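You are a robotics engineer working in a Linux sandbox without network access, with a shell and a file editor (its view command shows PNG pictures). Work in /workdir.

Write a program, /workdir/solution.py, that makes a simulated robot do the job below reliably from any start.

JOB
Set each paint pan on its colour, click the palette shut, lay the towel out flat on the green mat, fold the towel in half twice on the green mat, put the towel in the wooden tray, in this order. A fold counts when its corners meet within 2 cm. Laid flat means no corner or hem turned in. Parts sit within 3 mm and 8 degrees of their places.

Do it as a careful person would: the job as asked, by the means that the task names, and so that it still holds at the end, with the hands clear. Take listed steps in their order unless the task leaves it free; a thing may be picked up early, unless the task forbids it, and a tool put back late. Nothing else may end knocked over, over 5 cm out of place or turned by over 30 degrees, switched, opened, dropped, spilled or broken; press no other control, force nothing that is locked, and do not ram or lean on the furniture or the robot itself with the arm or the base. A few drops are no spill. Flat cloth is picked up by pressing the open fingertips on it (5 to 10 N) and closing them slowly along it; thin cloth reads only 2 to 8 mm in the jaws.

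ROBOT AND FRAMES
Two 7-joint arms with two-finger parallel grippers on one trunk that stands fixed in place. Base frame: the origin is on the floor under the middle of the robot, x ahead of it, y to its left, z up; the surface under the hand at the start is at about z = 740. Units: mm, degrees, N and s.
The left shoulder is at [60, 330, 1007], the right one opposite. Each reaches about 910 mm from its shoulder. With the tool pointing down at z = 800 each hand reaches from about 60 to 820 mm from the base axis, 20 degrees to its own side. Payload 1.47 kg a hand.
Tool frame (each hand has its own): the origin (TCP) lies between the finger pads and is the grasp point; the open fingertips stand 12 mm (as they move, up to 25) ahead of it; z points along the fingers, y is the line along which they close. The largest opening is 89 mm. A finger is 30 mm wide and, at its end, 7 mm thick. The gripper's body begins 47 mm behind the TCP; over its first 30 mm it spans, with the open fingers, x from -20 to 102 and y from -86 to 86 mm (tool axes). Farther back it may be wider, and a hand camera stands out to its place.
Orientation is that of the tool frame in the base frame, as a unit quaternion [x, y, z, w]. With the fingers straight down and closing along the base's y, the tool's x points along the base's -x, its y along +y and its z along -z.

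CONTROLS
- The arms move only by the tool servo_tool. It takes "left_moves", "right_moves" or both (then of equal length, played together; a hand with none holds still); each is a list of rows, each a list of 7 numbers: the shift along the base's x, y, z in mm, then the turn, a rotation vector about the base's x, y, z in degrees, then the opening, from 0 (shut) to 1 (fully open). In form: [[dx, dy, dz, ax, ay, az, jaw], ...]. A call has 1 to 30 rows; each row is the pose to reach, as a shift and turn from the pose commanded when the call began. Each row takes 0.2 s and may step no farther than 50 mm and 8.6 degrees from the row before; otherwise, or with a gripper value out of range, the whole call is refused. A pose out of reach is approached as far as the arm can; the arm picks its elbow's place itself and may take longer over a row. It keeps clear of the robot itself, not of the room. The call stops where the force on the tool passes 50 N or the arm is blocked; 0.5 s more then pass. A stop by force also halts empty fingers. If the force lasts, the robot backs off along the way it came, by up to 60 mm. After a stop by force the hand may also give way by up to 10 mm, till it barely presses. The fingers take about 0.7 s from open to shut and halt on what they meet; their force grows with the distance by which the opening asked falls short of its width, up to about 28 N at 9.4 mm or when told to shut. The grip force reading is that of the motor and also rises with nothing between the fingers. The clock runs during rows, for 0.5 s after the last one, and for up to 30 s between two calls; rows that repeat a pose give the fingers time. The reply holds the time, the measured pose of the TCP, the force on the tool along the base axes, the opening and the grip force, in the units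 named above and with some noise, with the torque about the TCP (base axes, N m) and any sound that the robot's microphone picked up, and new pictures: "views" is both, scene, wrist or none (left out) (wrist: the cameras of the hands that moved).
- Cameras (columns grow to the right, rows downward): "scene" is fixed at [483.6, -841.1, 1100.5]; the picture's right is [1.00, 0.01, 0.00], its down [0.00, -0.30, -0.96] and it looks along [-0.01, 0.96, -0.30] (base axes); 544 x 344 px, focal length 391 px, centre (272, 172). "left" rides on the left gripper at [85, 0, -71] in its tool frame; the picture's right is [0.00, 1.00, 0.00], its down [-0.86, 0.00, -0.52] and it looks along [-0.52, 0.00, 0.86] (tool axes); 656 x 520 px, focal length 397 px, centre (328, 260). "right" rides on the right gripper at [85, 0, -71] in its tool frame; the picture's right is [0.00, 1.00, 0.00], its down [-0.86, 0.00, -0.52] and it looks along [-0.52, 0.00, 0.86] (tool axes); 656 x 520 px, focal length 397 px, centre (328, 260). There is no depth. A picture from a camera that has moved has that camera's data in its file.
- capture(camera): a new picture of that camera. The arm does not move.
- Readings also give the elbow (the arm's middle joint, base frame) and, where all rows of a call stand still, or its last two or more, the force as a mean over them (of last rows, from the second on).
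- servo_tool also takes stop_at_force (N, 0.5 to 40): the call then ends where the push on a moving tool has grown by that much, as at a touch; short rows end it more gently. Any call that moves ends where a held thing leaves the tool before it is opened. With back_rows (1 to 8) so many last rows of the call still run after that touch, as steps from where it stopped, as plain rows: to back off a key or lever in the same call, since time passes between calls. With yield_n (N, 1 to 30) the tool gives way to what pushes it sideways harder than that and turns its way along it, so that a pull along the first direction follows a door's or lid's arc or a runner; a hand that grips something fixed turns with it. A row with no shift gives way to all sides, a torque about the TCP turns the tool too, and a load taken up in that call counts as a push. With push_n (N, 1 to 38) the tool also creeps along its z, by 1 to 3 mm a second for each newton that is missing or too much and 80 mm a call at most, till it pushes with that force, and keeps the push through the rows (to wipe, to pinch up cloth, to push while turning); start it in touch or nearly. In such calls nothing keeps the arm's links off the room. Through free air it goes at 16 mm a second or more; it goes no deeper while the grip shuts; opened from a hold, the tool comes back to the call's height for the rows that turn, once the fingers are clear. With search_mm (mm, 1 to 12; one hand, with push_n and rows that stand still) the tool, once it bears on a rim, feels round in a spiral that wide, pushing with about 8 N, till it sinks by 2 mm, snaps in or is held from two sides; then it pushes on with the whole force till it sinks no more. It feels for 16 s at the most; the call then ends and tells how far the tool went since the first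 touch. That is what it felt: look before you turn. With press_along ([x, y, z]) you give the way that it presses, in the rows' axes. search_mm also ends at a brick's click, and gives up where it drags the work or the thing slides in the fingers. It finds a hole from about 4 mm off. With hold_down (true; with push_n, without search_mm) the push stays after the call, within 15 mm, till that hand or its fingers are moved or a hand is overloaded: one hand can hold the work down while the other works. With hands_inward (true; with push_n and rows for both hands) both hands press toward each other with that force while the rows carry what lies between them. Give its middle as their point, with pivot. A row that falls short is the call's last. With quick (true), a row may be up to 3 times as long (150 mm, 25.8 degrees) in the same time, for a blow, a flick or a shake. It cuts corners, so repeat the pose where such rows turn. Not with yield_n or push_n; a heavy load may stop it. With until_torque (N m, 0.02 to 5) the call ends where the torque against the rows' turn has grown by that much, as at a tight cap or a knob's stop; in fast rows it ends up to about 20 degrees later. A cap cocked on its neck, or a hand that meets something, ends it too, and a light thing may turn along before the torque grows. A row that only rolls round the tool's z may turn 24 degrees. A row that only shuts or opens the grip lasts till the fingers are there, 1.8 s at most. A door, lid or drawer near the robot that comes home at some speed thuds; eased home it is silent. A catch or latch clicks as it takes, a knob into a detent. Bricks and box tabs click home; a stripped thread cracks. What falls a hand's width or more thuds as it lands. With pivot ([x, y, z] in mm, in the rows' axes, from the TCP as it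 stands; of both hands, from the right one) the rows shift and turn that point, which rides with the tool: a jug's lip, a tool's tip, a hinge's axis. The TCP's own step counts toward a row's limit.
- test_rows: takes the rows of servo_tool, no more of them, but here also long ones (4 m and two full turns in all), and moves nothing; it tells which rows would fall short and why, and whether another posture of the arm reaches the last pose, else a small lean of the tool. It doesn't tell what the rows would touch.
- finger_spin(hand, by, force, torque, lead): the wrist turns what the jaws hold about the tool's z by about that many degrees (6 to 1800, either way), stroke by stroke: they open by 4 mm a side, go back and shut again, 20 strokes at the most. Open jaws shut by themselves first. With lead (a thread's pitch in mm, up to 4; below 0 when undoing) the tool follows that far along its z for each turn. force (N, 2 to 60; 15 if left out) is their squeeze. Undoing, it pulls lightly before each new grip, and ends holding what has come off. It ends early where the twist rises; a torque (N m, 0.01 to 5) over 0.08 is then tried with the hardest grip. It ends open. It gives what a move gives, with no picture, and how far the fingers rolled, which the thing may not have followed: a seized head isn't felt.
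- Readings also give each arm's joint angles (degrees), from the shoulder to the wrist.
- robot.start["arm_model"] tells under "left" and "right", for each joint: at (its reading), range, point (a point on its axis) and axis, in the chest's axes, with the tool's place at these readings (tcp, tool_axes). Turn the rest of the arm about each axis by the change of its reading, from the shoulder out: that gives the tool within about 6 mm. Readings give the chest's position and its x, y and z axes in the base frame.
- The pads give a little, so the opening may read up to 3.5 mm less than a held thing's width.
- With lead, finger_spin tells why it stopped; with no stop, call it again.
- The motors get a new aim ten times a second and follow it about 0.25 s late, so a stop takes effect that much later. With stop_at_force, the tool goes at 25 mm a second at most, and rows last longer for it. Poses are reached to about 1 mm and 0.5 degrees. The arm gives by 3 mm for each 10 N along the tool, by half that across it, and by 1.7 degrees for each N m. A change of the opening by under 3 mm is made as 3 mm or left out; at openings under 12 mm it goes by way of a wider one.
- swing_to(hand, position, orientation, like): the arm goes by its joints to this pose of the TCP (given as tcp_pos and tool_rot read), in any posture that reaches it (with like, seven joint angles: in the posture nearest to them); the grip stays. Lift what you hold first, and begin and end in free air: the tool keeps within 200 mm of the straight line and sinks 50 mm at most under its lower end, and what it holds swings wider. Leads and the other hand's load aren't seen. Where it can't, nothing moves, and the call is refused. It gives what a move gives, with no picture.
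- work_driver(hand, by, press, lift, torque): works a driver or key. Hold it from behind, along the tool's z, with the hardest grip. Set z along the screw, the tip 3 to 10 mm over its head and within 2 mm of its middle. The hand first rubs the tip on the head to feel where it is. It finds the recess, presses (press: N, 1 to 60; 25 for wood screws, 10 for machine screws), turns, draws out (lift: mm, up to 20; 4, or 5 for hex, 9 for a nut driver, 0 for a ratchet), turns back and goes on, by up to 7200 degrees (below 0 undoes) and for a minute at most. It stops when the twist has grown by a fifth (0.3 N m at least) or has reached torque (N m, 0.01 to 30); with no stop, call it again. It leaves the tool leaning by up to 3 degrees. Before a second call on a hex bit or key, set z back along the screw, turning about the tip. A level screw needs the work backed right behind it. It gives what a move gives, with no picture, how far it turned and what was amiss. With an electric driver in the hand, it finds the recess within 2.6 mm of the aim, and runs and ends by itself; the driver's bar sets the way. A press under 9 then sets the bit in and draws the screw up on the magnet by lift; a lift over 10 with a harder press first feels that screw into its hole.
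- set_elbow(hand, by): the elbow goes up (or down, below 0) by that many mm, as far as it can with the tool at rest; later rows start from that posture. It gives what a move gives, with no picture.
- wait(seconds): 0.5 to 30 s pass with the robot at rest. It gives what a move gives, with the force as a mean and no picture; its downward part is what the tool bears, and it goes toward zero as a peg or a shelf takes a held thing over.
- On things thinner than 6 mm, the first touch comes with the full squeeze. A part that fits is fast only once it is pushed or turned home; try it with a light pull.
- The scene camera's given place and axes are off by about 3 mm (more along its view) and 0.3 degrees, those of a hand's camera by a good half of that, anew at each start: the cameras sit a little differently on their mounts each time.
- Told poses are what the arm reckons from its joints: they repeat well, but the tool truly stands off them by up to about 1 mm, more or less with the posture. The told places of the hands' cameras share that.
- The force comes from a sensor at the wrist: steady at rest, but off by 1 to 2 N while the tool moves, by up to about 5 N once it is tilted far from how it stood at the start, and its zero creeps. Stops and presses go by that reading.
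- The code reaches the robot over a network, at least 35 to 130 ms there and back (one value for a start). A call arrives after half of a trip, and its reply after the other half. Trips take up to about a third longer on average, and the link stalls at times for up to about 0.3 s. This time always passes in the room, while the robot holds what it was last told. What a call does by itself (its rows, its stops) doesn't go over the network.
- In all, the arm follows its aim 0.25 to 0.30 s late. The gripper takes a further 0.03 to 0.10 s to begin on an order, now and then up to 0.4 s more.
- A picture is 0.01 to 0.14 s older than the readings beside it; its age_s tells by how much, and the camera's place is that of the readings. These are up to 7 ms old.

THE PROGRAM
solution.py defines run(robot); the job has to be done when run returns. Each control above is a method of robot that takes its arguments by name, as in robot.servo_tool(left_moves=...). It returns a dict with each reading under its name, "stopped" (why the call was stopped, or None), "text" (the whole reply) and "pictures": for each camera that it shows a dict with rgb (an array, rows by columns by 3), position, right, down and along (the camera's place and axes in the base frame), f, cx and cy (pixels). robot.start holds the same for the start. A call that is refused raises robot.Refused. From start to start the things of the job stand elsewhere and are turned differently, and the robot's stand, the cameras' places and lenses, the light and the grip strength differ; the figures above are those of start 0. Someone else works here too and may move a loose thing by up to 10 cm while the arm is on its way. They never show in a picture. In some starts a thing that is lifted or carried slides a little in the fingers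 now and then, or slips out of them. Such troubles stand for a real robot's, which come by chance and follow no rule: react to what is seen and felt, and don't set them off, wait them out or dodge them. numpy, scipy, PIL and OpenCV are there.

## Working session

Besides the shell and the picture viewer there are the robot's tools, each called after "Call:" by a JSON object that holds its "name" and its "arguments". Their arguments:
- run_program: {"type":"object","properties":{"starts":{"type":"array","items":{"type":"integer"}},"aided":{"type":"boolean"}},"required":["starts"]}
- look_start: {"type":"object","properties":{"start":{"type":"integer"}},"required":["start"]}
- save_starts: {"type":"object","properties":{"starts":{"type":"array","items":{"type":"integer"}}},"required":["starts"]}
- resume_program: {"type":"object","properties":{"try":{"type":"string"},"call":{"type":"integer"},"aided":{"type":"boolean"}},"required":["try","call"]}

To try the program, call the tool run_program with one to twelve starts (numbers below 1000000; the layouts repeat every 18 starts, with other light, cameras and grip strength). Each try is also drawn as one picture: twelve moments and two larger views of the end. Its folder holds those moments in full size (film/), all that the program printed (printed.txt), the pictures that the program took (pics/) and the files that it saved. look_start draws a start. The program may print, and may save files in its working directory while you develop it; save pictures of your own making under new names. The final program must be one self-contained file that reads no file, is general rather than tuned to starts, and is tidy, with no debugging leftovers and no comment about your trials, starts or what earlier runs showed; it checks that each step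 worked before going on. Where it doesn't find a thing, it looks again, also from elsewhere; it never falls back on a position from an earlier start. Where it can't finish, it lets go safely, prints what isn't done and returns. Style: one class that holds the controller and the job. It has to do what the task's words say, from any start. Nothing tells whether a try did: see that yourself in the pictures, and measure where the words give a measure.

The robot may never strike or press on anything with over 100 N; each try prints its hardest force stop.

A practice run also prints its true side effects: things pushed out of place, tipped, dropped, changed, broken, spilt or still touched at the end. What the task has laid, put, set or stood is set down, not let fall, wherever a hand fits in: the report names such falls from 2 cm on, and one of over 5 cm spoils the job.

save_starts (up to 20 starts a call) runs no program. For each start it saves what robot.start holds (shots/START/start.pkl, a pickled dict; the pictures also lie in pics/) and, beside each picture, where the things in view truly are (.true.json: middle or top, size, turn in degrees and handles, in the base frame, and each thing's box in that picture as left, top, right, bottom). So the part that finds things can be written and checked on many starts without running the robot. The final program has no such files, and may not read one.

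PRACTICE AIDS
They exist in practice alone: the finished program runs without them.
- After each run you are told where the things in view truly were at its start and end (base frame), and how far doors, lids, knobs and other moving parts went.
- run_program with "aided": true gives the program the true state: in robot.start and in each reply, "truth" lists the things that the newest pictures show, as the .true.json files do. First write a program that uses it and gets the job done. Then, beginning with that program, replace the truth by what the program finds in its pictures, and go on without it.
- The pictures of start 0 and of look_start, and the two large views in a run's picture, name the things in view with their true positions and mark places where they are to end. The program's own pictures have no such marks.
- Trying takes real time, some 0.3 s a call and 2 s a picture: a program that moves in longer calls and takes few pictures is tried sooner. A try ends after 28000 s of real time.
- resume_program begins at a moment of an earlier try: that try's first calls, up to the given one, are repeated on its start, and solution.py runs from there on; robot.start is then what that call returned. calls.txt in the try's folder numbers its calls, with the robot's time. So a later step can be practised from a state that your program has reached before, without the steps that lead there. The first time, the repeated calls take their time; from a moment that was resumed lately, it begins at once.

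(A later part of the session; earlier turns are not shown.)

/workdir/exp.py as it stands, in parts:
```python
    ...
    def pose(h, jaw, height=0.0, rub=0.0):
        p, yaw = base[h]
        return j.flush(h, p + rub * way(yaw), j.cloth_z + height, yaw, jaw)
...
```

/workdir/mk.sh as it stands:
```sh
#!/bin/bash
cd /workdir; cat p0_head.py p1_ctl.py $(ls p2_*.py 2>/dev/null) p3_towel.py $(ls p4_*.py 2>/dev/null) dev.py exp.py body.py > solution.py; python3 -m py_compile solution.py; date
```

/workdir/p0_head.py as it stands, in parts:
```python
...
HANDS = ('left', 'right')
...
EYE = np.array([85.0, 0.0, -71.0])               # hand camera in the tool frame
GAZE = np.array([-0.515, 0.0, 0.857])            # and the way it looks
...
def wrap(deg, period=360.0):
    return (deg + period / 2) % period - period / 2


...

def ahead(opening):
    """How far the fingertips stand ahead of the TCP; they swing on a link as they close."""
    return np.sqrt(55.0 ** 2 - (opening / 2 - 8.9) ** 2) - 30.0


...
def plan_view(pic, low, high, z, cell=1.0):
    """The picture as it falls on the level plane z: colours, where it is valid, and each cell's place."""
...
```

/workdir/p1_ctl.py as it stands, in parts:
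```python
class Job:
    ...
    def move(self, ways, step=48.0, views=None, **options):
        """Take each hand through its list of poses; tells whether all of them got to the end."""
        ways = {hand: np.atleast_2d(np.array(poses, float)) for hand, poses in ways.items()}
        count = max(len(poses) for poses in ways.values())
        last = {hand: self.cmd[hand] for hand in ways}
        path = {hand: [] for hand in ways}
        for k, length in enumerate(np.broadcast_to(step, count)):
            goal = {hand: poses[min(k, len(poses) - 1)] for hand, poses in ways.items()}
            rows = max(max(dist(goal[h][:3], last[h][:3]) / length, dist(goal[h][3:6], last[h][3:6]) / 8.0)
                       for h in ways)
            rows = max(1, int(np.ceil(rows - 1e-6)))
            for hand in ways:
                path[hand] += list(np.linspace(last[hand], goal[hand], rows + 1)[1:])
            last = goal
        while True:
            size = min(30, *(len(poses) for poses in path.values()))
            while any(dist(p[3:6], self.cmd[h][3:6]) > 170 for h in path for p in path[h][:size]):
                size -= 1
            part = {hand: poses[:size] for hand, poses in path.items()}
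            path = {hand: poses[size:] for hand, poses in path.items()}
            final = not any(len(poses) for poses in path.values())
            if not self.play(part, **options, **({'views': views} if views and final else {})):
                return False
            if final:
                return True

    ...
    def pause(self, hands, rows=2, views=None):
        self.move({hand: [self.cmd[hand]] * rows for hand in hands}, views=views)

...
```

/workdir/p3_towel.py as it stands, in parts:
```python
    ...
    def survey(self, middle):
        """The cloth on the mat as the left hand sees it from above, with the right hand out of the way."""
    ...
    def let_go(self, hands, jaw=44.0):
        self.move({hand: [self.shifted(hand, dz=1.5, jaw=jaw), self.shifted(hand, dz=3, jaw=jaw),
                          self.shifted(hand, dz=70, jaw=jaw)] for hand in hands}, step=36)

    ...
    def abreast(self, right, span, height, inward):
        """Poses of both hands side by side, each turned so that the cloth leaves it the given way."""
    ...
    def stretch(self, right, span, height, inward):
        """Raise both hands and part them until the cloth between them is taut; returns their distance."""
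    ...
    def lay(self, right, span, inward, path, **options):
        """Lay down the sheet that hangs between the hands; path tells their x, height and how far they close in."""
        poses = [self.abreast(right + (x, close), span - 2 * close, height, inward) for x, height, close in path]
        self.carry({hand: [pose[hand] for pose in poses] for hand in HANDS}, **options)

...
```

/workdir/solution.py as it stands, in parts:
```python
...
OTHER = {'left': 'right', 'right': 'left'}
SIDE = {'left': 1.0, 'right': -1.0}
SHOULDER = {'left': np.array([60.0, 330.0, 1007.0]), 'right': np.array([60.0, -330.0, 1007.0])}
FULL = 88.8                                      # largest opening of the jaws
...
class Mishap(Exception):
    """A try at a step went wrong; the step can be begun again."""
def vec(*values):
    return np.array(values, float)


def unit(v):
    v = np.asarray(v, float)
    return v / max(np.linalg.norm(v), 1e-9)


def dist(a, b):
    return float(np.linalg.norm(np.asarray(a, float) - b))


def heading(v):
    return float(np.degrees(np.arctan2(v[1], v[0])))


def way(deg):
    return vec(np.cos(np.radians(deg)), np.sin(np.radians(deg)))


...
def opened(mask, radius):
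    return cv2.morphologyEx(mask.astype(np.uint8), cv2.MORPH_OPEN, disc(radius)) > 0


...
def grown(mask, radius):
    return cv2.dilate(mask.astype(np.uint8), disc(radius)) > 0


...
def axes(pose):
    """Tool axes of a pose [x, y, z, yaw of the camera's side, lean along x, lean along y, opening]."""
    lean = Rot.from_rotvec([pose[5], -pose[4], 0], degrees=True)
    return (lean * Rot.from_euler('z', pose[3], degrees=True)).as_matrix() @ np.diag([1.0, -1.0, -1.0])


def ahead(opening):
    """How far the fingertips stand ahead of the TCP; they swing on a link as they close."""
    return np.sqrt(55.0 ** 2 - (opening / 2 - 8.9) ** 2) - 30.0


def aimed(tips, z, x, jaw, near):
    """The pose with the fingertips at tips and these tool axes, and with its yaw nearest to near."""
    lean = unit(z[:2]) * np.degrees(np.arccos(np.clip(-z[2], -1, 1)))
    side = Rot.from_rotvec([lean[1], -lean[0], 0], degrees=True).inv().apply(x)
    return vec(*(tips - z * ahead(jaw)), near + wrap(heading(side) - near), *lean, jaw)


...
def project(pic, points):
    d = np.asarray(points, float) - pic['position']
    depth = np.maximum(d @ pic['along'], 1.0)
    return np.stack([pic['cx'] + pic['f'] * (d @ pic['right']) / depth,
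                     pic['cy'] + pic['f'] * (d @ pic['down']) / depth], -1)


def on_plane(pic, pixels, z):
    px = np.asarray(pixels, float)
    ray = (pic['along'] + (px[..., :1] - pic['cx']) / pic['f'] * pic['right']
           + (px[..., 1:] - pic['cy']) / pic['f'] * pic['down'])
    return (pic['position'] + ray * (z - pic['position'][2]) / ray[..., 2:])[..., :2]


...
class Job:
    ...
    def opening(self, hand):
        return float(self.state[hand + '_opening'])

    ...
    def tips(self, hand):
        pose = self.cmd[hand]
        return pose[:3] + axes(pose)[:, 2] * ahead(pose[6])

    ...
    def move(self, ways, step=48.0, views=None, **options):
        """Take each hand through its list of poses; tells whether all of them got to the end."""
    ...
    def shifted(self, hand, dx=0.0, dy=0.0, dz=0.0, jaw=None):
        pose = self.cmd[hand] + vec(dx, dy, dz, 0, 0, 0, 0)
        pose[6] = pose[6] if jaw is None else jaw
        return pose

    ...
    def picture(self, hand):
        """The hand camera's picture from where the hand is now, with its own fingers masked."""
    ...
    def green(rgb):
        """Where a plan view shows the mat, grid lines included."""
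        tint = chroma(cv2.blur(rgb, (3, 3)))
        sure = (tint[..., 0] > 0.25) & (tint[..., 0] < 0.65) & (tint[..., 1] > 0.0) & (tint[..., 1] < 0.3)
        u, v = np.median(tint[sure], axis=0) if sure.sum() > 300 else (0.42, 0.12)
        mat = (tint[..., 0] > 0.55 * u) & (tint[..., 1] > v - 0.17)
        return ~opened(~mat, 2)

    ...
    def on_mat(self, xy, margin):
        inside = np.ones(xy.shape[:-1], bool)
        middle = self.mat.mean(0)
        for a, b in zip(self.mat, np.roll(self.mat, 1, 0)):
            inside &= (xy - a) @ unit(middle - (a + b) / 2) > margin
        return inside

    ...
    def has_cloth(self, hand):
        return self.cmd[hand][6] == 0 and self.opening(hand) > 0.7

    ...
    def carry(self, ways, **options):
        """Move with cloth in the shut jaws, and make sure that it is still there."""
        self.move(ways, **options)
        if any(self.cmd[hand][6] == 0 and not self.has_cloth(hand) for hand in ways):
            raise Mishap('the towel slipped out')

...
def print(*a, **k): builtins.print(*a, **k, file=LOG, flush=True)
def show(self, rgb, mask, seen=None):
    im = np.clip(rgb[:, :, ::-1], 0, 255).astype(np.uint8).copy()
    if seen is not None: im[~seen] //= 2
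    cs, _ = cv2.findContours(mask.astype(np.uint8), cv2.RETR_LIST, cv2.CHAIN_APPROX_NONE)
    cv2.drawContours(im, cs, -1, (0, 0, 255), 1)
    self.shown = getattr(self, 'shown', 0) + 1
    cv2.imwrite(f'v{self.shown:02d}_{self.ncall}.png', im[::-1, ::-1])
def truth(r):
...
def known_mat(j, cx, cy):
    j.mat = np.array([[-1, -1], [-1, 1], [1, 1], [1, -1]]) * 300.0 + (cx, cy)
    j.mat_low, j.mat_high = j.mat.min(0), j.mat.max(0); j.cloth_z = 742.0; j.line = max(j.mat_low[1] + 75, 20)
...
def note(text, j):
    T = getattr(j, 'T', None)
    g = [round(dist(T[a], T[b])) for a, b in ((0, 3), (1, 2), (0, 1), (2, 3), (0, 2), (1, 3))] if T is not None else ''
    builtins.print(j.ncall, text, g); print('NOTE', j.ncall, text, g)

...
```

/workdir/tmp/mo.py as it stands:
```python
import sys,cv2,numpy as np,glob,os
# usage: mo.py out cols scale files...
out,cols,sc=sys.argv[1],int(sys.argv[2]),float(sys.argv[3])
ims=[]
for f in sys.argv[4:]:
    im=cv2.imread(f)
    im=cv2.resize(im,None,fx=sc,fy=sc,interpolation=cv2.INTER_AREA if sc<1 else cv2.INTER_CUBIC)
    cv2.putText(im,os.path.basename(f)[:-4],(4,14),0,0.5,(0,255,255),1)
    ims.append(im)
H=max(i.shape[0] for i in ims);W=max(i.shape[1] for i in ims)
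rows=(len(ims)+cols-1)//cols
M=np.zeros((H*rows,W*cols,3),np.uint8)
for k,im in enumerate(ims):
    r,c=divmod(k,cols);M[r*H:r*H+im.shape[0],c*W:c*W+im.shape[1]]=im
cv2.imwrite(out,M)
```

```bash
cd /workdir; cat >> exp.py <<'E'

BITE_PITCH, TIP_HEIGHT = 20.0, 90.0

def level(self, hand, point, azimuth, jaw, back=0.0, aside=0.0, pitch=BITE_PITCH):
    x, y, z = Rot.from_euler('ZY', [azimuth, 90 + pitch], degrees=True).as_matrix().T
    tcp = point - back * z + aside * y
    return aimed(tcp + z * ahead(jaw), z, -x, jaw, azimuth)
Job.level = level

def low_points(self, hand):
    """Rays to the lowest places of the cloth that a hand sees against the mat, each with the cloth's width above it."""
    pic = self.picture(hand)
    rows, columns = np.indices(pic['clear'].shape)
    pixels = np.dstack([columns, rows]) + 0.5
    ground = on_plane(pic, pixels, self.cloth_z)
    seen = opened(pic['clear'], 3) & ~grown(~pic['clear'], 4) & self.on_mat(ground, 8) & ((ground - pic['position'][:2]) @ pic['along'][:2] > 0)
    cloth = seen & ~self.green(pic['rgb'].astype(np.float32))
    bottom = np.where(cloth, rows, -1).max(0)
    found = []
    for u in np.nonzero((bottom >= 0) & (bottom == ndimage.maximum_filter1d(bottom, 41)))[0]:
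        v = bottom[u]
        if not seen[v + 1:v + 6, u].all() or v < 30 or any(abs(u - p[0]) < 20 for p in found):
            continue
        u = u + np.nonzero(bottom[u:u + 20] >= v)[0].mean() - 0.0
        if cloth[max(v - 30, 0):v, max(int(u) - 30, 0):int(u) + 30].sum() > 100:
            found.append((u + 0.5, v + 1.0))
    im = pic['rgb'][:, :, ::-1].copy(); im[~seen] //= 2
    cs, _ = cv2.findContours(cloth.astype(np.uint8), cv2.RETR_LIST, cv2.CHAIN_APPROX_NONE); cv2.drawContours(im, cs, -1, (0, 0, 255), 1)
    for p in found: cv2.circle(im, (int(p[0]), int(p[1])), 6, (0, 255, 255), 1)
    self.shown = getattr(self, 'shown', 0) + 1
    cv2.imwrite(f'v{self.shown:02d}_{self.ncall}.png', im)
    return pic, cloth, [unit(vec(*on_plane(pic, p, self.cloth_z), self.cloth_z) - pic['position']) for p in found]
Job.low_points = low_points

def crossing(a, u, b, v):
    (s, t), *_ = np.linalg.lstsq(np.stack([u, -v], 1), b - a, rcond=None)
    return (a + s * u + b + t * v) / 2, dist(a + s * u, b + t * v)

def hang_pose(self, hand, xy, height):
    out = heading(xy - SHOULDER[hand][:2])
    return self.pose(hand, xy, self.cloth_z + height, out - SIDE[hand] * self.twist[hand], lean=35 * way(out))

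def lowest_tip(self, hand, spot, height):
    free = OTHER[hand]
    azimuth = 75 * SIDE[hand]
    aim = vec(*spot, self.cloth_z + TIP_HEIGHT)
    views = [self.level(free, aim + (0, 0, 20), azimuth, FULL, 150, aside, 28) for aside in (-50, 50)]
    self.carry({hand: [hang_pose(self, hand, spot, height)] * 3, free: views[0]}, views='wrist')
    for _ in range(7):
        pic, cloth, rays = self.low_points(free)
        drop = 70.0
        if rays:
            ray = min(rays, key=lambda r: r[2] / (r[:2] @ way(azimuth)))
            tip = pic['position'] + ray * ((spot - pic['position'][:2]) @ way(azimuth)) / (ray[:2] @ way(azimuth))
            drop = tip[2] - aim[2]
            print('coarse', tip, len(rays))
        if abs(drop) > 25:
            height -= drop
            self.carry({hand: [hang_pose(self, hand, spot, height)] * 3, free: self.cmd[free]}, views='wrist')
            continue
        self.move({free: views[1], hand: self.cmd[hand]}, views='wrist')
        pic2, cloth2, rays2 = self.low_points(free)
        views.reverse()
        points = [crossing(pic['position'], a, pic2['position'], b) for a in rays for b in rays2]
        print('stereo', [(p.round(), round(m, 1)) for p, m in points])
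        points = [p for p, miss in points if miss < 6 and dist(p[:2], spot) < 160]
        if points:
            return min(points, key=lambda p: p[2]), azimuth
    raise Mishap('no tip')

def bite_tip(self, hand, tip, azimuth):
    point = tip + (0, 0, 15)
    self.move({hand: [self.level(hand, point, azimuth, 80, 80), self.level(hand, point, azimuth, 80, 0), self.level(hand, point, azimuth, 80, 0)]}, step=[48, 30, 30], views='wrist')
    self.move({hand: [self.level(hand, point, azimuth, jaw) for jaw in (60, 40, 20, 0, 0, 0)]}, views='wrist')
    print('BITE', hand, self.opening(hand))
    return self.has_cloth(hand)

def change_hands(self, hand):
    """hand has taken the lowest corner; the other one lets go."""
    other = OTHER[hand]
    spot = self.hang_at[hand]
    self.twist[hand] = 130
    self.carry({hand: hang_pose(self, hand, spot + (0, 100 * SIDE[hand]), 400), other: hang_pose(self, other, spot - (0, 100 * SIDE[hand]), 250)}, views='scene')
    self.move({other: [self.shifted(other, jaw=60)] * 2 + [self.shifted(other, dy=-120 * SIDE[hand], dz=60, jaw=60)]})
Job.lowest_tip = lowest_tip; Job.bite_tip = bite_tip; Job.change_hands = change_hands

def setup(j):
    y = j.mat_low[1]
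    j.hang_at = {'right': vec(470, max(y + 250, 150)), 'left': vec(470, max(y + 200, 130))}
    j.twist = {'right': -55, 'left': 0}
E
cat > body.py <<'E'

def run(robot):
    j = Job(robot)
    known_mat(j, 490, 155 if j.state['right_tcp_pos'][1] < 230 else 305); setup(j)
    try:
        tip, az = j.lowest_tip('right', j.hang_at['right'], 490)
        note(f'TIP {tip.round()} {dist(tip, j.tips("right")):.0f}', j)
        j.bite_tip('left', tip, az)
        j.change_hands('left')
        tip, az = j.lowest_tip('left', j.hang_at['left'], 560)
        note(f'TIP {tip.round()} {dist(tip, j.tips("left")):.0f}', j)
        j.bite_tip('right', tip, az)
        note('DONE', j)
    except (Unfinished, Mishap) as e:
        builtins.print('UNFINISHED', e)
E
./mk.sh; python3 - <<'E'
import sys; sys.path.insert(0,'/workdir')
from solution import *
np.set_printoptions(precision=2,suppress=True)
j=Job.__new__(Job)
p=j.level('left',vec(470,150,850),-75,80,100,50); builtins.print(p, axes(p))
E
grep -h "^\[10 \|^\[11 " runs/055_start{0,8}/log.txt | cut -c1-150
```

```text
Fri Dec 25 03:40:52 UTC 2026
[493.98 253.71 884.2  -75.    18.12 -67.61  80.  ] [[ 0.09 -0.97  0.24]
 [-0.33 -0.26 -0.91]
 [ 0.94  0.   -0.34]]
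[10 servo t=24.5 +1.0 real 6] r 691.6 -39.2 793.5 -116.8 0 0 2.4 F[0.5,-0.1,0.5] g28 q[37,60,-24,132]
[11 servo t=25.6 +1.1 real 7] r 691.2 -38.8 792.8 -116.8 -0.1 -0.1 2.4 F[0.1,-0.0,0.2] g28 q[37,60,-24,132]
[10 servo t=25.2 +0.9 real 7] r 700.6 -138.4 794.6 -112.3 0.2 -0 3.8 F[0.0,-0.1,-0.1] g24 q[30,52,-21,119]
[11 servo t=26.0 +0.8 real 6] r 700.6 -139 794 -112.4 0.1 -0.1 3.8 F[0.0,-0.0,-0.3] g23 q[30,52,-21,119]
```

Call:
{"name": "resume_program", "arguments": {"try": "055_start8", "call": 12, "aided": true}}

```text
start 8: the program crashed; ended at 45 s after 5 calls; force stops 0; side effects: paint towel is still touched; picture: runs/056_start8/film.png
truly, at the start (base frame, mm): pocket palette middle [465.0, -260.0, 745.0], turned -90.0 degrees; paint pan middle [522.0, -208.0, 747.0], turned -89.0 degrees; paint pan middle [529.0, -255.0, 747.0], turned 24.0 degrees; paint pan middle [636.0, -307.0, 747.0], turned -73.0 degrees; paint pan middle [706.0, -352.0, 747.0], turned 116.0 degrees; paint pan middle [577.0, -216.0, 747.0], turned 101.0 degrees; paint pan middle [600.0, -167.0, 747.0], turned -162.0 degrees; paint pan middle [585.0, -324.0, 747.0], turned -102.0 degrees; palette lid middle [568.0, -400.0, 750.0], turned 0.0 degrees; towel middle [759.0, -222.0, 757.0], its own corners [[765.0, -195.0, 741.0], [840.0, -308.0, 742.0], [755.0, -219.0, 781.0], [662.0, -131.0, 743.0]], 26% lying open; green mat top [490.0, 155.0, 742.0], turned 90.0 degrees; cloth tray top [318.0, -300.0, 745.0], turned -90.0 degrees; wooden tray middle [318.0, -300.0, 752.0], turned -90.0 degrees
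truly, at the end (base frame, mm): pocket palette middle [465.0, -260.0, 745.0], turned -90.0 degrees; paint pan middle [522.0, -208.0, 747.0], turned -89.0 degrees; paint pan middle [529.0, -255.0, 747.0], turned 24.0 degrees; paint pan middle [636.0, -307.0, 747.0], turned -73.0 degrees; paint pan middle [706.0, -352.0, 747.0], turned 116.0 degrees; paint pan middle [577.0, -216.0, 747.0], turned 101.0 degrees; paint pan middle [600.0, -167.0, 747.0], turned -162.0 degrees; paint pan middle [585.0, -324.0, 747.0], turned -102.0 degrees; palette lid middle [568.0, -400.0, 750.0], turned 0.0 degrees; towel middle [484.0, 148.0, 1055.0], its own corners [[464.0, 141.0, 1006.0], [526.0, 144.0, 859.0], [552.0, 115.0, 928.0], [475.0, 143.0, 1206.0]], 13% lying open; green mat top [490.0, 155.0, 742.0], turned 90.0 degrees
2 TIP [523. 157. 833.] 403 [200, 105, 174, 291, 125, 368]
Traceback (most recent call last):
  File "solution.py", line 1527, in run
    j.change_hands('left')
    ~~~~~~~~~~~~~~^^^^^^^^
  File "solution.py", line 1511, in change_hands
    self.carry({hand: hang_pose(self, hand, spot + (0, 100 * SIDE[hand]), 400), other: hang_pose(self, other, spot - (0, 100 * SIDE[hand]), 250)}, views='scene')
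    ~~~~~~~~~~^^^^^^^^^^^^^^^^^^^^^^^^^^^^^^^^^^^^^^^^^^^^^^^^^^^^^^^^^^^^^^^^^^^^^^^^^^^^^^^^^^^^^^^^^^^^^^^^^^^^^^^^^^^^^^^^^^^^^^^^^^^^^^^^^^^^^^^^^^^^^^^^^^^
  File "solution.py", line 942, in carry
    self.move(ways, **options)
    ~~~~~~~~~^^^^^^^^^^^^^^^^^
  File "solution.py", line 293, in move
    if not self.play(part, **options, **({'views': views} if views and final else {})):
           ~~~~~~~~~^^^^^^^^^^^^^^^^^^^^^^^^^^^^^^^^^^^^^^^^^^^^^^^^^^^^^^^^^^^^^^^^^^
  File "solution.py", line 306, in play
    reply = self.call('servo_tool', **rows, **options)
  File "solution.py", line 1329, in call
    self.state = r = getattr(self.robot, name)(**kw)
                     ~~~~~~~~~~~~~~~~~~~~~~~~~^^^^^^
Refused: row 6 steps farther than a row can; nothing moved
```

```bash
cd /workdir; cat runs/056_start8/log.txt | cut -c1-260; ls runs/056_start8/pics/*png | tail -5; cd runs/056_start8; python3 ../../tmp/mo.py ../../tmp/m.png 2 0.8 v01* v02* $(ls pics/*left.png | tail -2)
```

```text
[1 servo t=34.1 +3.6 real 15] l 387.1 265.5 922.3 -75 16.2 -60.1 89 F[-0.1,0.2,-0.5] g0 q[0,-16,-23,-137] r 460.9 139.3 1252.4 -5.6 22.6 26.5 3.5 F[-0.1,0.0,-0.0] g23 q[51,6,-2,54]
    TOWEL [[468, 148, 1006], [520, 162, 841], [558, 124, 928], [475, 143, 1206]] 0.13 1243.0 [200, 102, 174, 291, 121, 368]
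coarse [517.35156906 162.68781469 839.22027853] 1
[2 servo t=35.4 +1.3 real 6] l 484.6 290.9 922.5 -75 16.2 -60.2 89 F[-0.1,0.2,-0.7] g0 q[1,3,-23,-138] r 460.9 139.5 1252.3 -5.6 22.6 26.5 3.5 F[0.1,0.1,0.1] g23 q[51,6,-2,54]
    TOWEL [[468, 147, 1006], [523, 162, 842], [562, 119, 929], [475, 143, 1206]] 0.13 1243.0 [200, 105, 174, 291, 125, 368]
stereo [(array([523., 157., 833.]), 2.4)]
NOTE 2 TIP [523. 157. 833.] 403 [200, 105, 174, 291, 125, 368]
[3 servo t=37.3 +1.9 real 7] l 522.5 157 847.6 -74.9 18 -67.8 80.3 F[0.0,0.5,-0.3] g0 q[8,20,-12,-150]
    TOWEL [[468, 142, 1006], [535, 144, 846], [546, 114, 926], [475, 143, 1206]] 0.12 1243.0 [200, 86, 173, 290, 115, 365]
[4 servo t=45.0 +7.7 real 22] l 522.4 157 847.7 -75 18 -67.8 1.6 F[-0.1,0.5,-0.4] g23 q[8,20,-12,-150]
    TOWEL [[464, 142, 1006], [526, 144, 859], [553, 115, 928], [475, 143, 1206]] 0.13 1243.0 [200, 80, 160, 290, 121, 351]
BITE left 1.6
runs/056_start8/pics/019_right.png
runs/056_start8/pics/020_left.png
runs/056_start8/pics/020_right.png
runs/056_start8/pics/021_left.png
runs/056_start8/pics/023_left.png
```

View /workdir/tmp/m.png

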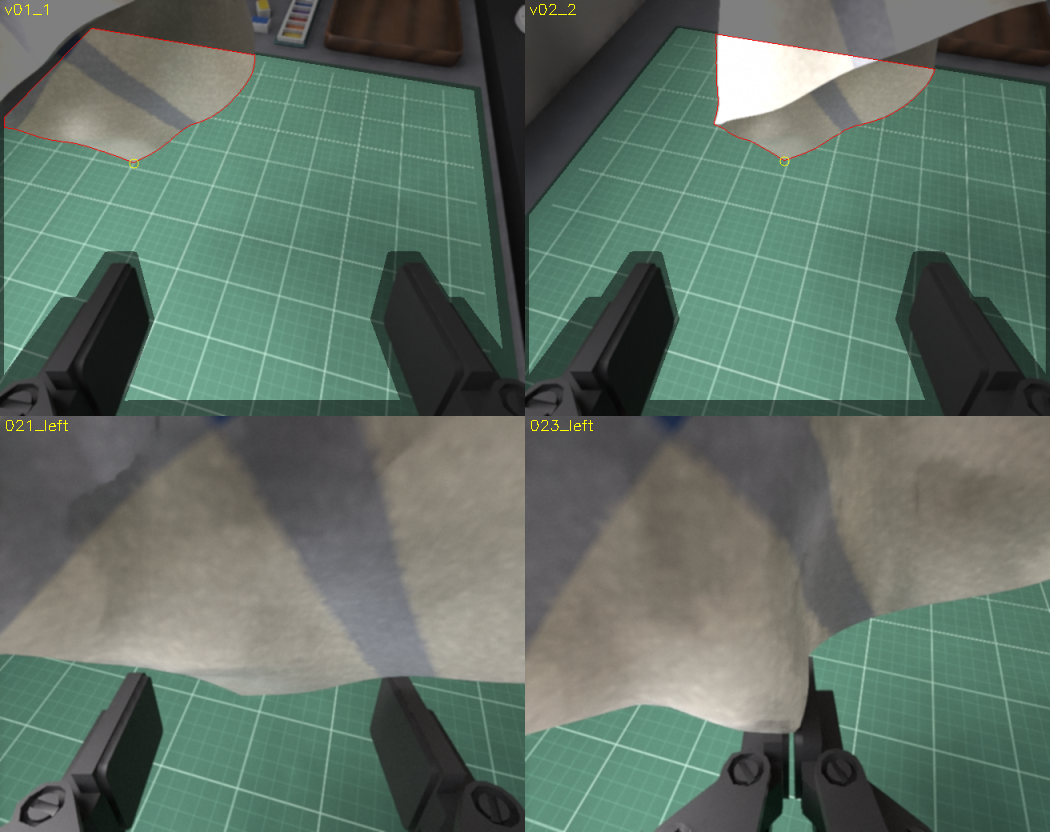

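```bash
cd /workdir; python3 - <<'E'
s=open('p1_ctl.py').read()
old=s[s.index("            rows = max(max(dist(goal[h][:3]"):s.index("            rows = max(1, int(np.ceil(rows")]
new="""            rows = max(max(dist(goal[h][:3], last[h][:3]) / length, swing(last[h], goal[h]) / 8.2) for h in ways)
"""
open('p1_ctl.py','w').write(s.replace(old,new))
s=open('p0_head.py').read()
s=s.replace('''def ahead(opening):''','''def swing(a, b):
    """The turn in degrees from one pose to another, if it went at its fastest rate all the way."""
    frames = Rot.from_matrix([axes(pose) for pose in np.linspace(a, b, 9)])
    return 8 * np.degrees((frames[1:] * frames[:-1].inv()).magnitude().max())


def ahead(opening):''')
open('p0_head.py','w').write(s)
s=open('exp.py').read()
s=s[:s.index('BITE_PITCH, TIP_HEIGHT')]+'''
def level(self, point, azimuth, pitch, jaw, back=0.0, aside=0.0):
    """camera underneath"""
    z, y, up = Rot.from_euler('ZY', [azimuth, pitch], degrees=True).as_matrix().T
    return aimed(point + (ahead(jaw) - back) * z + aside * y, z, -up, jaw, azimuth - 180 * np.sign(azimuth))
Job.level = level

def low_points(self, hand):
    pic = self.picture(hand)
    rgb, seen, xy = plan_view(pic, self.mat_low, self.mat_high, self.cloth_z)
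    return pic
def silhouette(self, hand):
    """The cloth that an upside-down hand camera sees against the mat: for each lowest place, the rays to it and to both its edges."""
    pic = self.picture(hand)
    rows, columns = np.indices(pic['clear'].shape)
    ground = on_plane(pic, np.dstack([columns, rows]) + 0.5, self.cloth_z)
    seen = ~grown(~pic['clear'], 4) & self.on_mat(ground, 8) & ((ground - pic['position'][:2]) @ pic['along'][:2] > 0)
    cloth = seen & ~self.green(pic['rgb'].astype(np.float32))
    lowest = np.where(cloth, rows, 999).min(0)
    found = []
    for u in np.nonzero((lowest < 999) & (lowest == ndimage.minimum_filter1d(lowest, 41)))[0]:
        v = lowest[u]
        if v < 12 or not seen[v - 6:v, u].all() or any(abs(u - p[0][0]) < 20 for p in found):
            continue
        labels = ndimage.label(cloth[v:v + 30])[0]
        part = labels == labels[0, u]
        if part[-1].sum() > 3:
            tip, edges = np.nonzero(part[0])[0], np.nonzero(part[-1])[0]
            found.append([(tip.mean() + 0.5, v), (edges[0], v + 29.5), (edges[-1] + 1, v + 29.5)])
    im = pic['rgb'][:, :, ::-1].copy(); im[~seen] //= 2
    cs, _ = cv2.findContours(cloth.astype(np.uint8), cv2.RETR_LIST, cv2.CHAIN_APPROX_NONE); cv2.drawContours(im, cs, -1, (0, 0, 255), 1)
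    for f in found:
        for p in f: cv2.circle(im, (int(p[0]), int(p[1])), 4, (0, 255, 255), 1)
    self.shown = getattr(self, 'shown', 0) + 1
    cv2.imwrite(f'v{self.shown:02d}_{self.ncall}.png', im[::-1, ::-1])
    return pic['position'], [[unit(vec(*on_plane(pic, p, self.cloth_z), self.cloth_z) - pic['position']) for p in f] for f in found]
Job.silhouette = silhouette

def crossing(a, u, b, v):
    (s, t), *_ = np.linalg.lstsq(np.stack([u, -v], 1), b - a, rcond=None)
    return (a + s * u + b + t * v) / 2, dist(a + s * u, b + t * v)

def hang_pose(self, hand, xy, height):
    out = heading(xy - SHOULDER[hand][:2])
    return self.pose(hand, xy, self.cloth_z + height, out + self.twist[hand], lean=50 * way(out))

def lowest_tip(self, hand, spot, height):
    free = OTHER[hand]
    gaze = 50 * SIDE[hand]
    views = [self.level(vec(*(spot - 150 * way(gaze)), self.cloth_z + 160), gaze, 62, FULL, 0, aside) for aside in (-45, 45)]
    self.carry({hand: [hang_pose(self, hand, spot, height)] * 3, free: views[0]}, views='wrist')
    for _ in range(7):
        eye, sights = self.silhouette(free)
        drop = 80.0
        if sights:
            ray = min((s[0] for s in sights), key=lambda r: r[2] / (r[:2] @ way(gaze)))
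            tip = eye + ray * ((spot - eye[:2]) @ way(gaze)) / (ray[:2] @ way(gaze))
            drop = tip[2] - self.cloth_z - 60
            print('coarse', tip, len(sights))
        if abs(drop) > 22:
            height -= drop
            self.carry({hand: [hang_pose(self, hand, spot, height)] * 3, free: self.cmd[free]}, views='wrist')
            continue
        self.move({free: views[1], hand: self.cmd[hand]}, views='wrist')
        eye2, sights2 = self.silhouette(free)
        views.reverse()
        found = [[crossing(eye, u, eye2, v) for u, v in zip(a, b)] for a in sights for b in sights2]
        print('stereo', [[(p.round().tolist(), round(m, 1)) for p, m in f] for f in found])
        found = [[p for p, _ in f] for f in found if f[0][1] < 6 and dist(f[0][0][:2], spot) < 160]
        if found:
            tip, a, b = min(found, key=lambda f: f[0][2])
            print('wedge', heading(b - a), dist(a, b))
            return tip, heading(b - a) if dist(a[:2], b[:2]) > 18 else gaze, height
    raise Mishap('no tip')

def take_lowest(self, hand, height):
    free, spot = OTHER[hand], self.hang_at[hand]
    for turn in range(3):
        tip, across, height = self.lowest_tip(hand, spot, height)
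        off = wrap(across - 70 * SIDE[hand], 180)
        note(f'TIP {tip.round()} L {dist(tip, self.tips(hand)):.0f} off {off:.0f}', self)
        if abs(off) < 50 or turn == 2:
            break
        self.twist[hand] -= off - 180 * np.sign(off) * (abs(self.twist[hand] - off) > 120)
    length = dist(tip, self.tips(hand))
    azimuth = 70 * SIDE[hand] + np.clip(off, -20, 20)
    lift = self.cloth_z + 125 - tip[2]
    point = tip + (0, 0, lift + 16)
    self.carry({free: [self.level(point, azimuth, 30, 80, 130), self.level(point, azimuth, 5, 80, 90), self.level(point, azimuth, 5, 80, 0)],
                hand: self.shifted(hand, dz=lift)}, step=[48, 48, 30], views='both')
    self.move({free: [self.level(point, azimuth, 5, 0)]}, views='both')
    print('BITE', free, self.opening(free))
    if not self.has_cloth(free): raise Mishap('missed')
    return length

def change_hands(self, hand):
    """hand has taken the lowest corner; the other one lets go."""
    other = OTHER[hand]
    spot = self.hang_at[hand]
    self.twist[hand] = 50 * SIDE[hand]
    self.carry({hand: hang_pose(self, hand, spot + (0, 110 * SIDE[hand]), 400), other: hang_pose(self, other, spot - (0, 110 * SIDE[hand]), 270)}, views='scene')
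    self.move({other: [self.shifted(other, jaw=60)] + [self.shifted(other, dy=-120 * SIDE[hand], dz=60, jaw=60)]})
Job.lowest_tip = lowest_tip; Job.take_lowest = take_lowest; Job.change_hands = change_hands

def setup(j):
    y = j.mat_low[1]
    j.hang_at = {'right': vec(490, max(y + 230, 130)), 'left': vec(490, max(y + 200, 130))}
    j.twist = {'right': -55, 'left': 0}
'''
open('exp.py','w').write(s)
E
cat > body.py <<'E'

def run(robot):
    j = Job(robot)
    known_mat(j, 490, 155 if j.state['right_tcp_pos'][1] < 230 else 305); setup(j)
    try:
        j.take_lowest('right', 470)
        j.change_hands('left')
        j.take_lowest('left', 545)
        note('DONE', j)
    except (Unfinished, Mishap) as e:
        builtins.print('UNFINISHED', e)
E
./mk.sh; python3 - <<'E'
import sys; sys.path.insert(0,'/workdir')
from solution import *
np.set_printoptions(precision=2,suppress=True)
j=Job.__new__(Job)
for a in (-50,50):
    p=j.level(vec(470,150,900),a,62,80); builtins.print(p, p[:3]+axes(p)@EYE, axes(p)@GAZE)
p=j.level(vec(470,150,900),-70,5,80); builtins.print(p, axes(p))
E
```

```text
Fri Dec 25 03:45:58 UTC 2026
[470.   150.   900.   130.    18.   -21.45  80.  ] [400.33 233.03 922.78] [ 0.55 -0.66 -0.51]
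[ 470.    150.    900.   -130.     18.     21.45   80.  ] [400.33  66.97 922.78] [ 0.55  0.66 -0.51]
[470.   150.   900.   110.    29.07 -79.87  80.  ] [[-0.03  0.94  0.34]
 [ 0.08  0.34 -0.94]
 [-1.    0.   -0.09]]
```

Call:
{"name": "resume_program", "arguments": {"try": "055_start8", "call": 12, "aided": true}}

```text
start 8: the program ran to its end; ended at 84 s after 21 calls; force stops 0; side effects: paint towel is still touched; picture: runs/057_start8/film.png
truly, at the start (base frame, mm): pocket palette middle [465.0, -260.0, 745.0], turned -90.0 degrees; paint pan middle [522.0, -208.0, 747.0], turned -89.0 degrees; paint pan middle [529.0, -255.0, 747.0], turned 24.0 degrees; paint pan middle [636.0, -307.0, 747.0], turned -73.0 degrees; paint pan middle [706.0, -352.0, 747.0], turned 116.0 degrees; paint pan middle [577.0, -216.0, 747.0], turned 101.0 degrees; paint pan middle [600.0, -167.0, 747.0], turned -162.0 degrees; paint pan middle [585.0, -324.0, 747.0], turned -102.0 degrees; palette lid middle [568.0, -400.0, 750.0], turned 0.0 degrees; towel middle [759.0, -222.0, 757.0], its own corners [[765.0, -195.0, 741.0], [840.0, -308.0, 742.0], [755.0, -219.0, 781.0], [662.0, -131.0, 743.0]], 26% lying open; green mat top [490.0, 155.0, 742.0], turned 90.0 degrees; cloth tray top [318.0, -300.0, 745.0], turned -90.0 degrees; wooden tray middle [318.0, -300.0, 752.0], turned -90.0 degrees
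truly, at the end (base frame, mm): pocket palette middle [465.0, -260.0, 745.0], turned -90.0 degrees; paint pan middle [522.0, -208.0, 747.0], turned -89.0 degrees; paint pan middle [529.0, -255.0, 747.0], turned 24.0 degrees; paint pan middle [636.0, -307.0, 747.0], turned -73.0 degrees; paint pan middle [706.0, -352.0, 747.0], turned 116.0 degrees; paint pan middle [577.0, -216.0, 747.0], turned 101.0 degrees; paint pan middle [600.0, -167.0, 747.0], turned -162.0 degrees; paint pan middle [585.0, -324.0, 747.0], turned -102.0 degrees; palette lid middle [568.0, -400.0, 750.0], turned 0.0 degrees; towel middle [453.0, 148.0, 1079.0], its own corners [[509.0, 197.0, 969.0], [478.0, 136.0, 1336.0], [479.0, 100.0, 1045.0], [425.0, 84.0, 863.0]], 13% lying open; green mat top [490.0, 155.0, 742.0], turned 90.0 degrees; wooden tray middle [318.0, -300.0, 752.0], turned -90.0 degrees
solution.py:120: RuntimeWarning: divide by zero encountered in divide
  return (pic['position'] + ray * (z - pic['position'][2]) / ray[..., 2:])[..., :2]
solution.py:120: RuntimeWarning: invalid value encountered in divide
  return (pic['position'] + ray * (z - pic['position'][2]) / ray[..., 2:])[..., :2]
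solution.py:812: RuntimeWarning: invalid value encountered in matmul
  inside &= (xy - a) @ unit(middle - (a + b) / 2) > margin
4 TIP [552. 134. 783.] L 394 off 88 [200, 94, 171, 287, 116, 364]
7 TIP [503. 178. 817.] L 392 off -23 [219, 116, 156, 290, 106, 373]
14 TIP [418.  59. 853.] L 446 off 50 [171, 288, 363, 191, 109, 469]
19 TIP [424.  74. 855.] L 452 off 17 [178, 294, 374, 186, 124, 474]
21 DONE [176, 293, 373, 191, 127, 479]
```

```bash
cd /workdir; cat runs/057_start8/log.txt | cut -c1-230 | sed 's/, /,/g'; ls runs/057_start8/pics/*png | xargs -n1 basename | tr '\n' ' '; cd runs/057_start8; python3 ../../tmp/mo.py ../../tmp/m.png 4 0.5 v*
```

```text
[1 servo t=34.9 +4.4 real 20] l 359 216.5 901.7 130.1 18 -21.5 89 F[0.3,-0.2,-0.2] g0 q[-18,-47,34,99] r 477.3 116.6 1228.4 -8.1 34.1 36.6 3.5 F[-0.1,0.2,0.1] g23 q[51,-5,-3,55]
    TOWEL [[492,133,986],[544,136,825],[575,107,911],[498,125,1187]] 0.14 1222.0 [201,96,169,287,115,365]
[2 servo t=36.4 +1.5 real 7] l 359 216.6 901.7 130.1 18 -21.5 89 F[0.2,0.0,-0.2] g0 q[-18,-47,34,99] r 477.3 116.6 1147.9 -8.1 34.1 36.6 3.5 F[-0.0,0.3,-0.3] g23 q[50,-5,-3,55]
    TOWEL [[487,129,905],[546,137,745],[573,104,830],[498,125,1106]] 0.13 1142.0 [201,95,171,287,117,364]
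coarse [519.37163006 154.64572395 762.20710638] 1
[3 servo t=37.7 +1.3 real 6] l 359 216.6 901.7 130.1 18 -21.5 89 F[0.2,0.2,-0.2] g0 q[-18,-47,34,99] r 476.9 117.2 1188.5 -8.1 34.1 36.6 3.5 F[-0.1,-0.0,0.0] g22 q[49,-5,-2,55]
    TOWEL [[491,130,947],[547,135,786],[576,108,871],[498,126,1147]] 0.13 1182.0 [200,94,171,287,116,364]
coarse [518.9266935  154.27237784 800.22957235] 1
[4 servo t=38.8 +1.1 real 4] l 428.9 275.1 901.7 130.1 17.8 -21.5 89 F[0.2,0.1,-0.1] g0 q[-30,-26,30,88] r 477.4 116.6 1187.9 -8.1 34.1 36.6 3.5 F[0.2,0.2,0.3] g23 q[49,-5,-2,55]
    TOWEL [[491,126,946],[547,135,785],[576,107,870],[498,125,1146]] 0.13 1182.0 [200,94,171,287,116,364]
stereo [[([552.0,134.0,783.0],0.2),([487.0,120.0,821.0],0.3),([567.0,147.0,808.0],0.1)]]
wedge 18.41276975028275 85.2167817587723
NOTE 4 TIP [552. 134. 783.] L 394 off 88 [200,94,171,287,116,364]
[5 servo t=42.3 +3.5 real 11] l 359.1 217 902.2 130.1 18 -21.5 89 F[0.1,0.2,-0.2] g0 q[-18,-47,33,99] r 477.4 116.8 1188 83.4 34.1 36.6 3.5 F[-0.3,0.1,0.4] g23 q[55,-5,-8,-35]
    TOWEL [[494,144,936],[502,177,784],[559,207,879],[503,141,1154]] 0.13 1182.0 [218,115,156,288,107,372]
coarse [529.37625042 163.04059721 767.61999393] 1
[6 servo t=43.7 +1.4 real 4] l 359.2 216.9 902.2 130.1 18 -21.5 89 F[0.2,0.3,-0.1] g0 q[-18,-47,33,99] r 476.6 116.4 1222.5 83.4 34.1 36.6 3.5 F[-0.1,0.1,0.3] g23 q[55,-6,-8,-35]
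    TOWEL [[495,141,970],[499,178,819],[562,201,912],[502,141,1189]] 0.13 1216.0 [219,115,156,290,107,372]
coarse [528.93439223 162.66983416 804.27524611] 1
[7 servo t=45.6 +1.9 real 5] l 427.1 273.4 901.9 130.1 18 -21.5 89 F[0.0,0.1,0.0] g0 q[-30,-27,30,88] r 477.7 116.7 1222.4 83.4 34.1 36.6 3.5 F[-0.4,0.2,0.2] g23 q[55,-5,-8,-35]
    TOWEL [[497,142,970],[499,178,818],[563,201,912],[503,141,1189]] 0.13 1216.0 [219,116,156,290,106,373]
stereo [[([503.0,178.0,817.0],0.6),([504.0,149.0,828.0],0.7),([506.0,185.0,838.0],0.6)]]
wedge 87.0360186851296 36.87458719556763
NOTE 7 TIP [503. 178. 817.] L 392 off -23 [219,116,156,290,106,373]
[8 servo t=50.0 +4.4 real 12] l 502.5 178.5 883 89.8 -0.3 -84.8 81.3 F[-0.3,0.0,-0.9] g0 q[-33,31,23,29] r 477 116.7 1272.2 83.4 34.1 36.6 3.5 F[-0.2,0.1,0.1] g22 q[55,-4,-7,-35]
    TOWEL [[496,142,1020],[499,179,868],[563,202,962],[502,141,1238]] 0.13 1266.0 [218,116,156,289,107,372]
[9 servo t=51.4 +1.4 real 5] l 502.6 178.4 883 89.8 -0.3 -84.8 1.9 F[-0.3,0.1,-0.9] g23 q[-33,31,23,29]
    TOWEL [[498,141,1020],[503,180,869],[563,200,962],[502,141,1238]] 0.13 1266.0 [218,112,156,289,105,371]
BITE left 1.9
[10 servo t=55.1 +3.7 real 18] l 472.3 244.5 1157.5 38.2 49.2 -10 1.9 F[1.6,0.0,1.0] g23 q[-35,-55,32,9] r 475.9 8.4 1028.3 75.8 38.6 31.5 3.5 F[-0.2,0.4,0.5] g23 q[44,-11,-6,-28]
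    TOWEL [[450,141,826],[479,253,1165],[554,257,890],[509,32,991]] 0.2 1165.0 [206,285,358,251,168,283]
[11 servo t=57.9 +2.8 real 8] r 475.7 -110.8 1089.1 75.7 38.8 31.7 60.2 F[-0.1,0.2,0.5] g0 q[51,-33,-24,-45]
[12 servo t=63.5 +5.6 real 19] l 472.7 159.2 1274.5 27.8 46.2 -19 1.9 F[1.2,0.3,0.4] g23 q[-35,-47,32,16] r 437.2 -32.5 938.6 -90.3 21.7 23.3 82.6 F[0.2,0.5,0.6] g0 q[19,-11,20,103]
[13 servo t=65.5 +2.0 real 9] l 472.7 138.8 1303.1 25.1 45.5 -21.2 1.9 F[1.2,-0.1,0.4] g23 q[-35,-44,32,18] r 427.5 -13.9 902.5 -129.9 18.1 21.5 88.3 F[0.2,0.3,0.4] g0 q[11,-5,30,147]
    TOWEL [[503,168,948],[480,145,1310],[491,96,1026],[418,56,854]] 0.14 1310.0 [169,288,363,191,107,469]
coarse [456.41318227 158.18268637 805.1368008 ] 1
[14 servo t=67.5 +2.0 real 7] l 473 138.7 1303 25.1 45.5 -21.2 1.9 F[1.0,0.0,0.2] g23 q[-35,-44,32,18] r 359.5 44.1 902.5 -129.9 18.1 21.5 88.3 F[0.2,0.0,0.5] g0 q[11,-7,42,170]
    TOWEL [[506,172,949],[480,145,1310],[493,96,1026],[420,59,853]] 0.14 1310.0 [171,288,363,191,109,469]
stereo [[([418.0,59.0,853.0],0.8),([440.0,57.0,862.0],0.7),([419.0,93.0,856.0],0.8)]]
wedge 120.17817553275323 42.08339762223856
NOTE 14 TIP [418.  59. 853.] L 446 off 50 [171,288,363,191,109,469]
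[15 servo t=70.0 +2.5 real 10] l 473.4 138.6 1302.7 -24.9 45.4 -21 1.9 F[1.2,0.1,0.5] g23 q[-26,-40,29,-27] r 429 -13.4 903.1 -129.9 18.1 21.5 88.3 F[-0.1,-0.2,0.3] g0 q[11,-5,30,148]
    TOWEL [[506,196,945],[479,136,1312],[483,101,1021],[428,71,846]] 0.14 1312.0 [178,293,373,186,124,473]
coarse [460.54243958 154.71782808 805.19043481] 1
[16 servo t=71.1 +1.1 real 5] l 473.4 138.5 1302.6 -24.9 45.5 -21 1.9 F[1.1,-0.2,0.4] g23 q[-26,-40,29,-27] r 359.4 44.6 902.8 -130 18.2 21.3 88.3 F[0.6,0.6,0.1] g0 q[11,-7,42,170]
    TOWEL [[507,197,945],[479,136,1312],[482,101,1021],[424,75,845]] 0.14 1312.0 [178,293,373,187,125,474]
stereo [[([437.0,99.0,844.0],21.5),([473.0,124.0,846.0],25.0),([422.0,104.0,862.0],19.8)]]
coarse [476.58925116 141.2529544  834.36755803] 1
[17 servo t=72.5 +1.4 real 6] l 473.5 138.8 1270.1 -24.9 45.5 -21 1.9 F[1.5,-0.0,0.0] g23 q[-25,-42,30,-29] r 359.4 44.5 902.8 -129.9 18.1 21.5 88.3 F[0.1,0.2,0.3] g0 q[11,-7,42,170]
    TOWEL [[503,200,912],[479,136,1280],[486,103,988],[428,74,813]] 0.14 1280.0 [177,294,374,187,124,474]
coarse [491.7438368  128.53674718 758.26315987] 1
[18 servo t=74.0 +1.5 real 7] l 472.7 138.6 1313.6 -24.9 45.5 -21 1.9 F[1.1,0.2,0.8] g23 q[-26,-39,29,-26] r 359.4 44.5 902.7 -129.9 18.1 21.5 88.3 F[0.1,0.2,0.3] g0 q[11,-7,42,170]
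    TOWEL [[507,194,955],[478,136,1323],[475,99,1032],[424,71,857]] 0.13 1323.0 [178,293,374,184,126,474]
coarse [491.03122214 129.13470188 819.59693133] 1
[19 servo t=75.2 +1.2 real 5] l 472.8 138.4 1313.5 -24.9 45.5 -21 1.9 F[1.2,-0.2,0.5] g23 q[-26,-39,29,-26] r 428.5 -13.6 902.5 -129.9 18 21.4 88.3 F[0.0,0.0,0.5] g0 q[12,-5,30,148]
    TOWEL [[505,196,955],[478,136,1323],[481,101,1031],[424,72,856]] 0.14 1323.0 [178,294,374,186,124,474]
stereo [[([424.0,74.0,855.0],0.9),([445.0,72.0,865.0],1.0),([449.0,144.0,845.0],1.0)]]
wedge 86.63784583663565 73.97805106940324
NOTE 19 TIP [424.  74. 855.] L 452 off 17 [178,294,374,186,124,474]
[20 servo t=78.5 +3.3 real 14] l 472.8 138.3 1326.1 -24.9 45.5 -21 1.9 F[1.4,0.1,0.4] g23 q[-26,-38,28,-25] r 424.9 74.4 883.3 -93.2 4.5 85 79.7 F[-0.6,0.4,-0.1] g0 q[22,22,4,20]
    TOWEL [[506,196,968],[478,136,1336],[484,101,1044],[424,74,869]] 0.14 1336.0 [177,294,374,187,124,474]
[21 servo t=84.1 +5.6 real 16] r 424.6 74.4 883.7 -93.3 4.9 84.9 2.9 F[-0.5,0.5,-0.0] g8 q[22,21,5,20]
    TOWEL [[509,197,969],[478,136,1336],[479,100,1045],[425,84,863]] 0.13 1336.0 [176,293,373,191,127,479]
BITE right 2.9
NOTE 21 DONE [176,293,373,191,127,479]
019_left.png 019_right.png 021_left.png 021_right.png 022_left.png 022_right.png 023_left.png 023_right.png 024_left.png 024_right.png 026_left.png 026_right.png 027_left.png 027_right.png 028_left.png 028_right.png 028_scene.png 029_left.png 029_scene.png 030_scene.png 034_left.png 034_right.png 035_left.png 035_right.png 036_left.png 036_right.png 038_left.png 038_right.png 039_left.png 039_right.png 040_left.png 040_right.png 041_left.png 041_right.png 043_left.png 043_right.png 043_scene.png 044_right.png 044_scene.png 
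```

View /workdir/tmp/m.png

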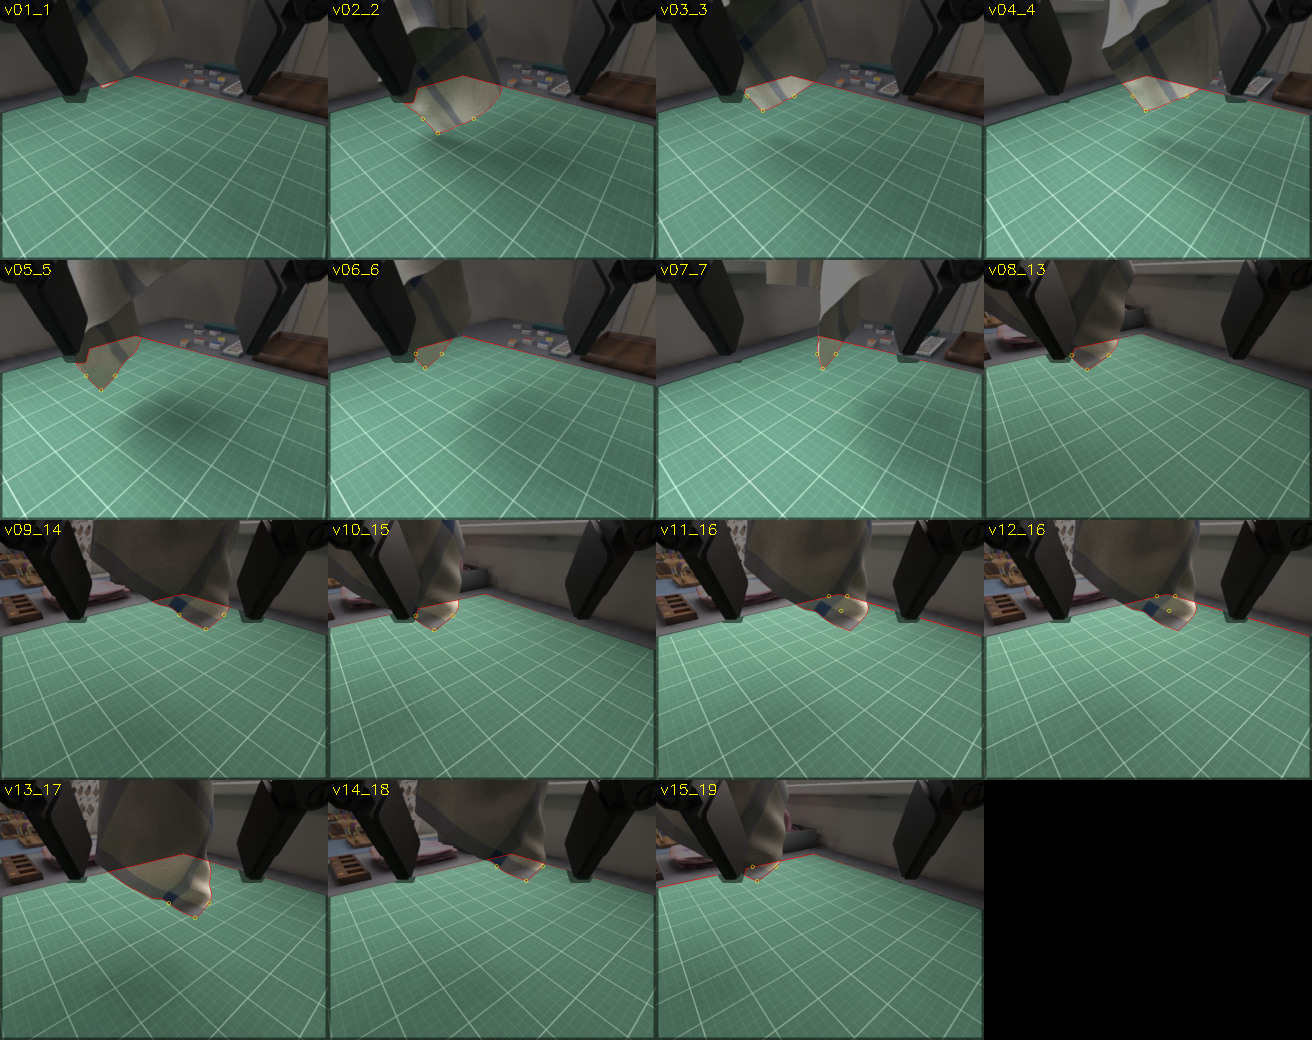

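```bash
cd /workdir; tail -3 runs/057_start8/calls.txt; cat >> exp.py <<'E'

def tent(j):
    j.facing = {'left': 180, 'right': 180}
    j.carry(j.abreast(vec(400, j.line - 10), 340, 330, 90))
    span = j.stretch(vec(300, j.line - 40), 420, 290, 90)
    j.pause(HANDS, 1, views='both')
    return span

def triangle(j, span):
    right = vec(600, j.line - 40)
    j.lay(right, span, 90, [(-310, 275, 0), (-200, 190, 0), (-70, 65, 0), (-15, 25, 0), (0, 5, 0)], step=36, views='both')
E
cat > body.py <<'E'

def run(robot):
    j = Job(robot)
    known_mat(j, 490, 155); setup(j)
    try:
        span = tent(j)
        note(f'SPAN {span}', j)
        triangle(j, span)
        j.let_go(HANDS, 30)
        j.survey((480, j.line + 200))
        note('DONE', j)
    except (Unfinished, Mishap) as e:
        builtins.print('UNFINISHED', e)
E
./mk.sh
```

```text
31 75.2 s servo_tool
32 78.5 s servo_tool
33 84.1 s servo_tool
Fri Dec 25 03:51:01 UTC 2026
```

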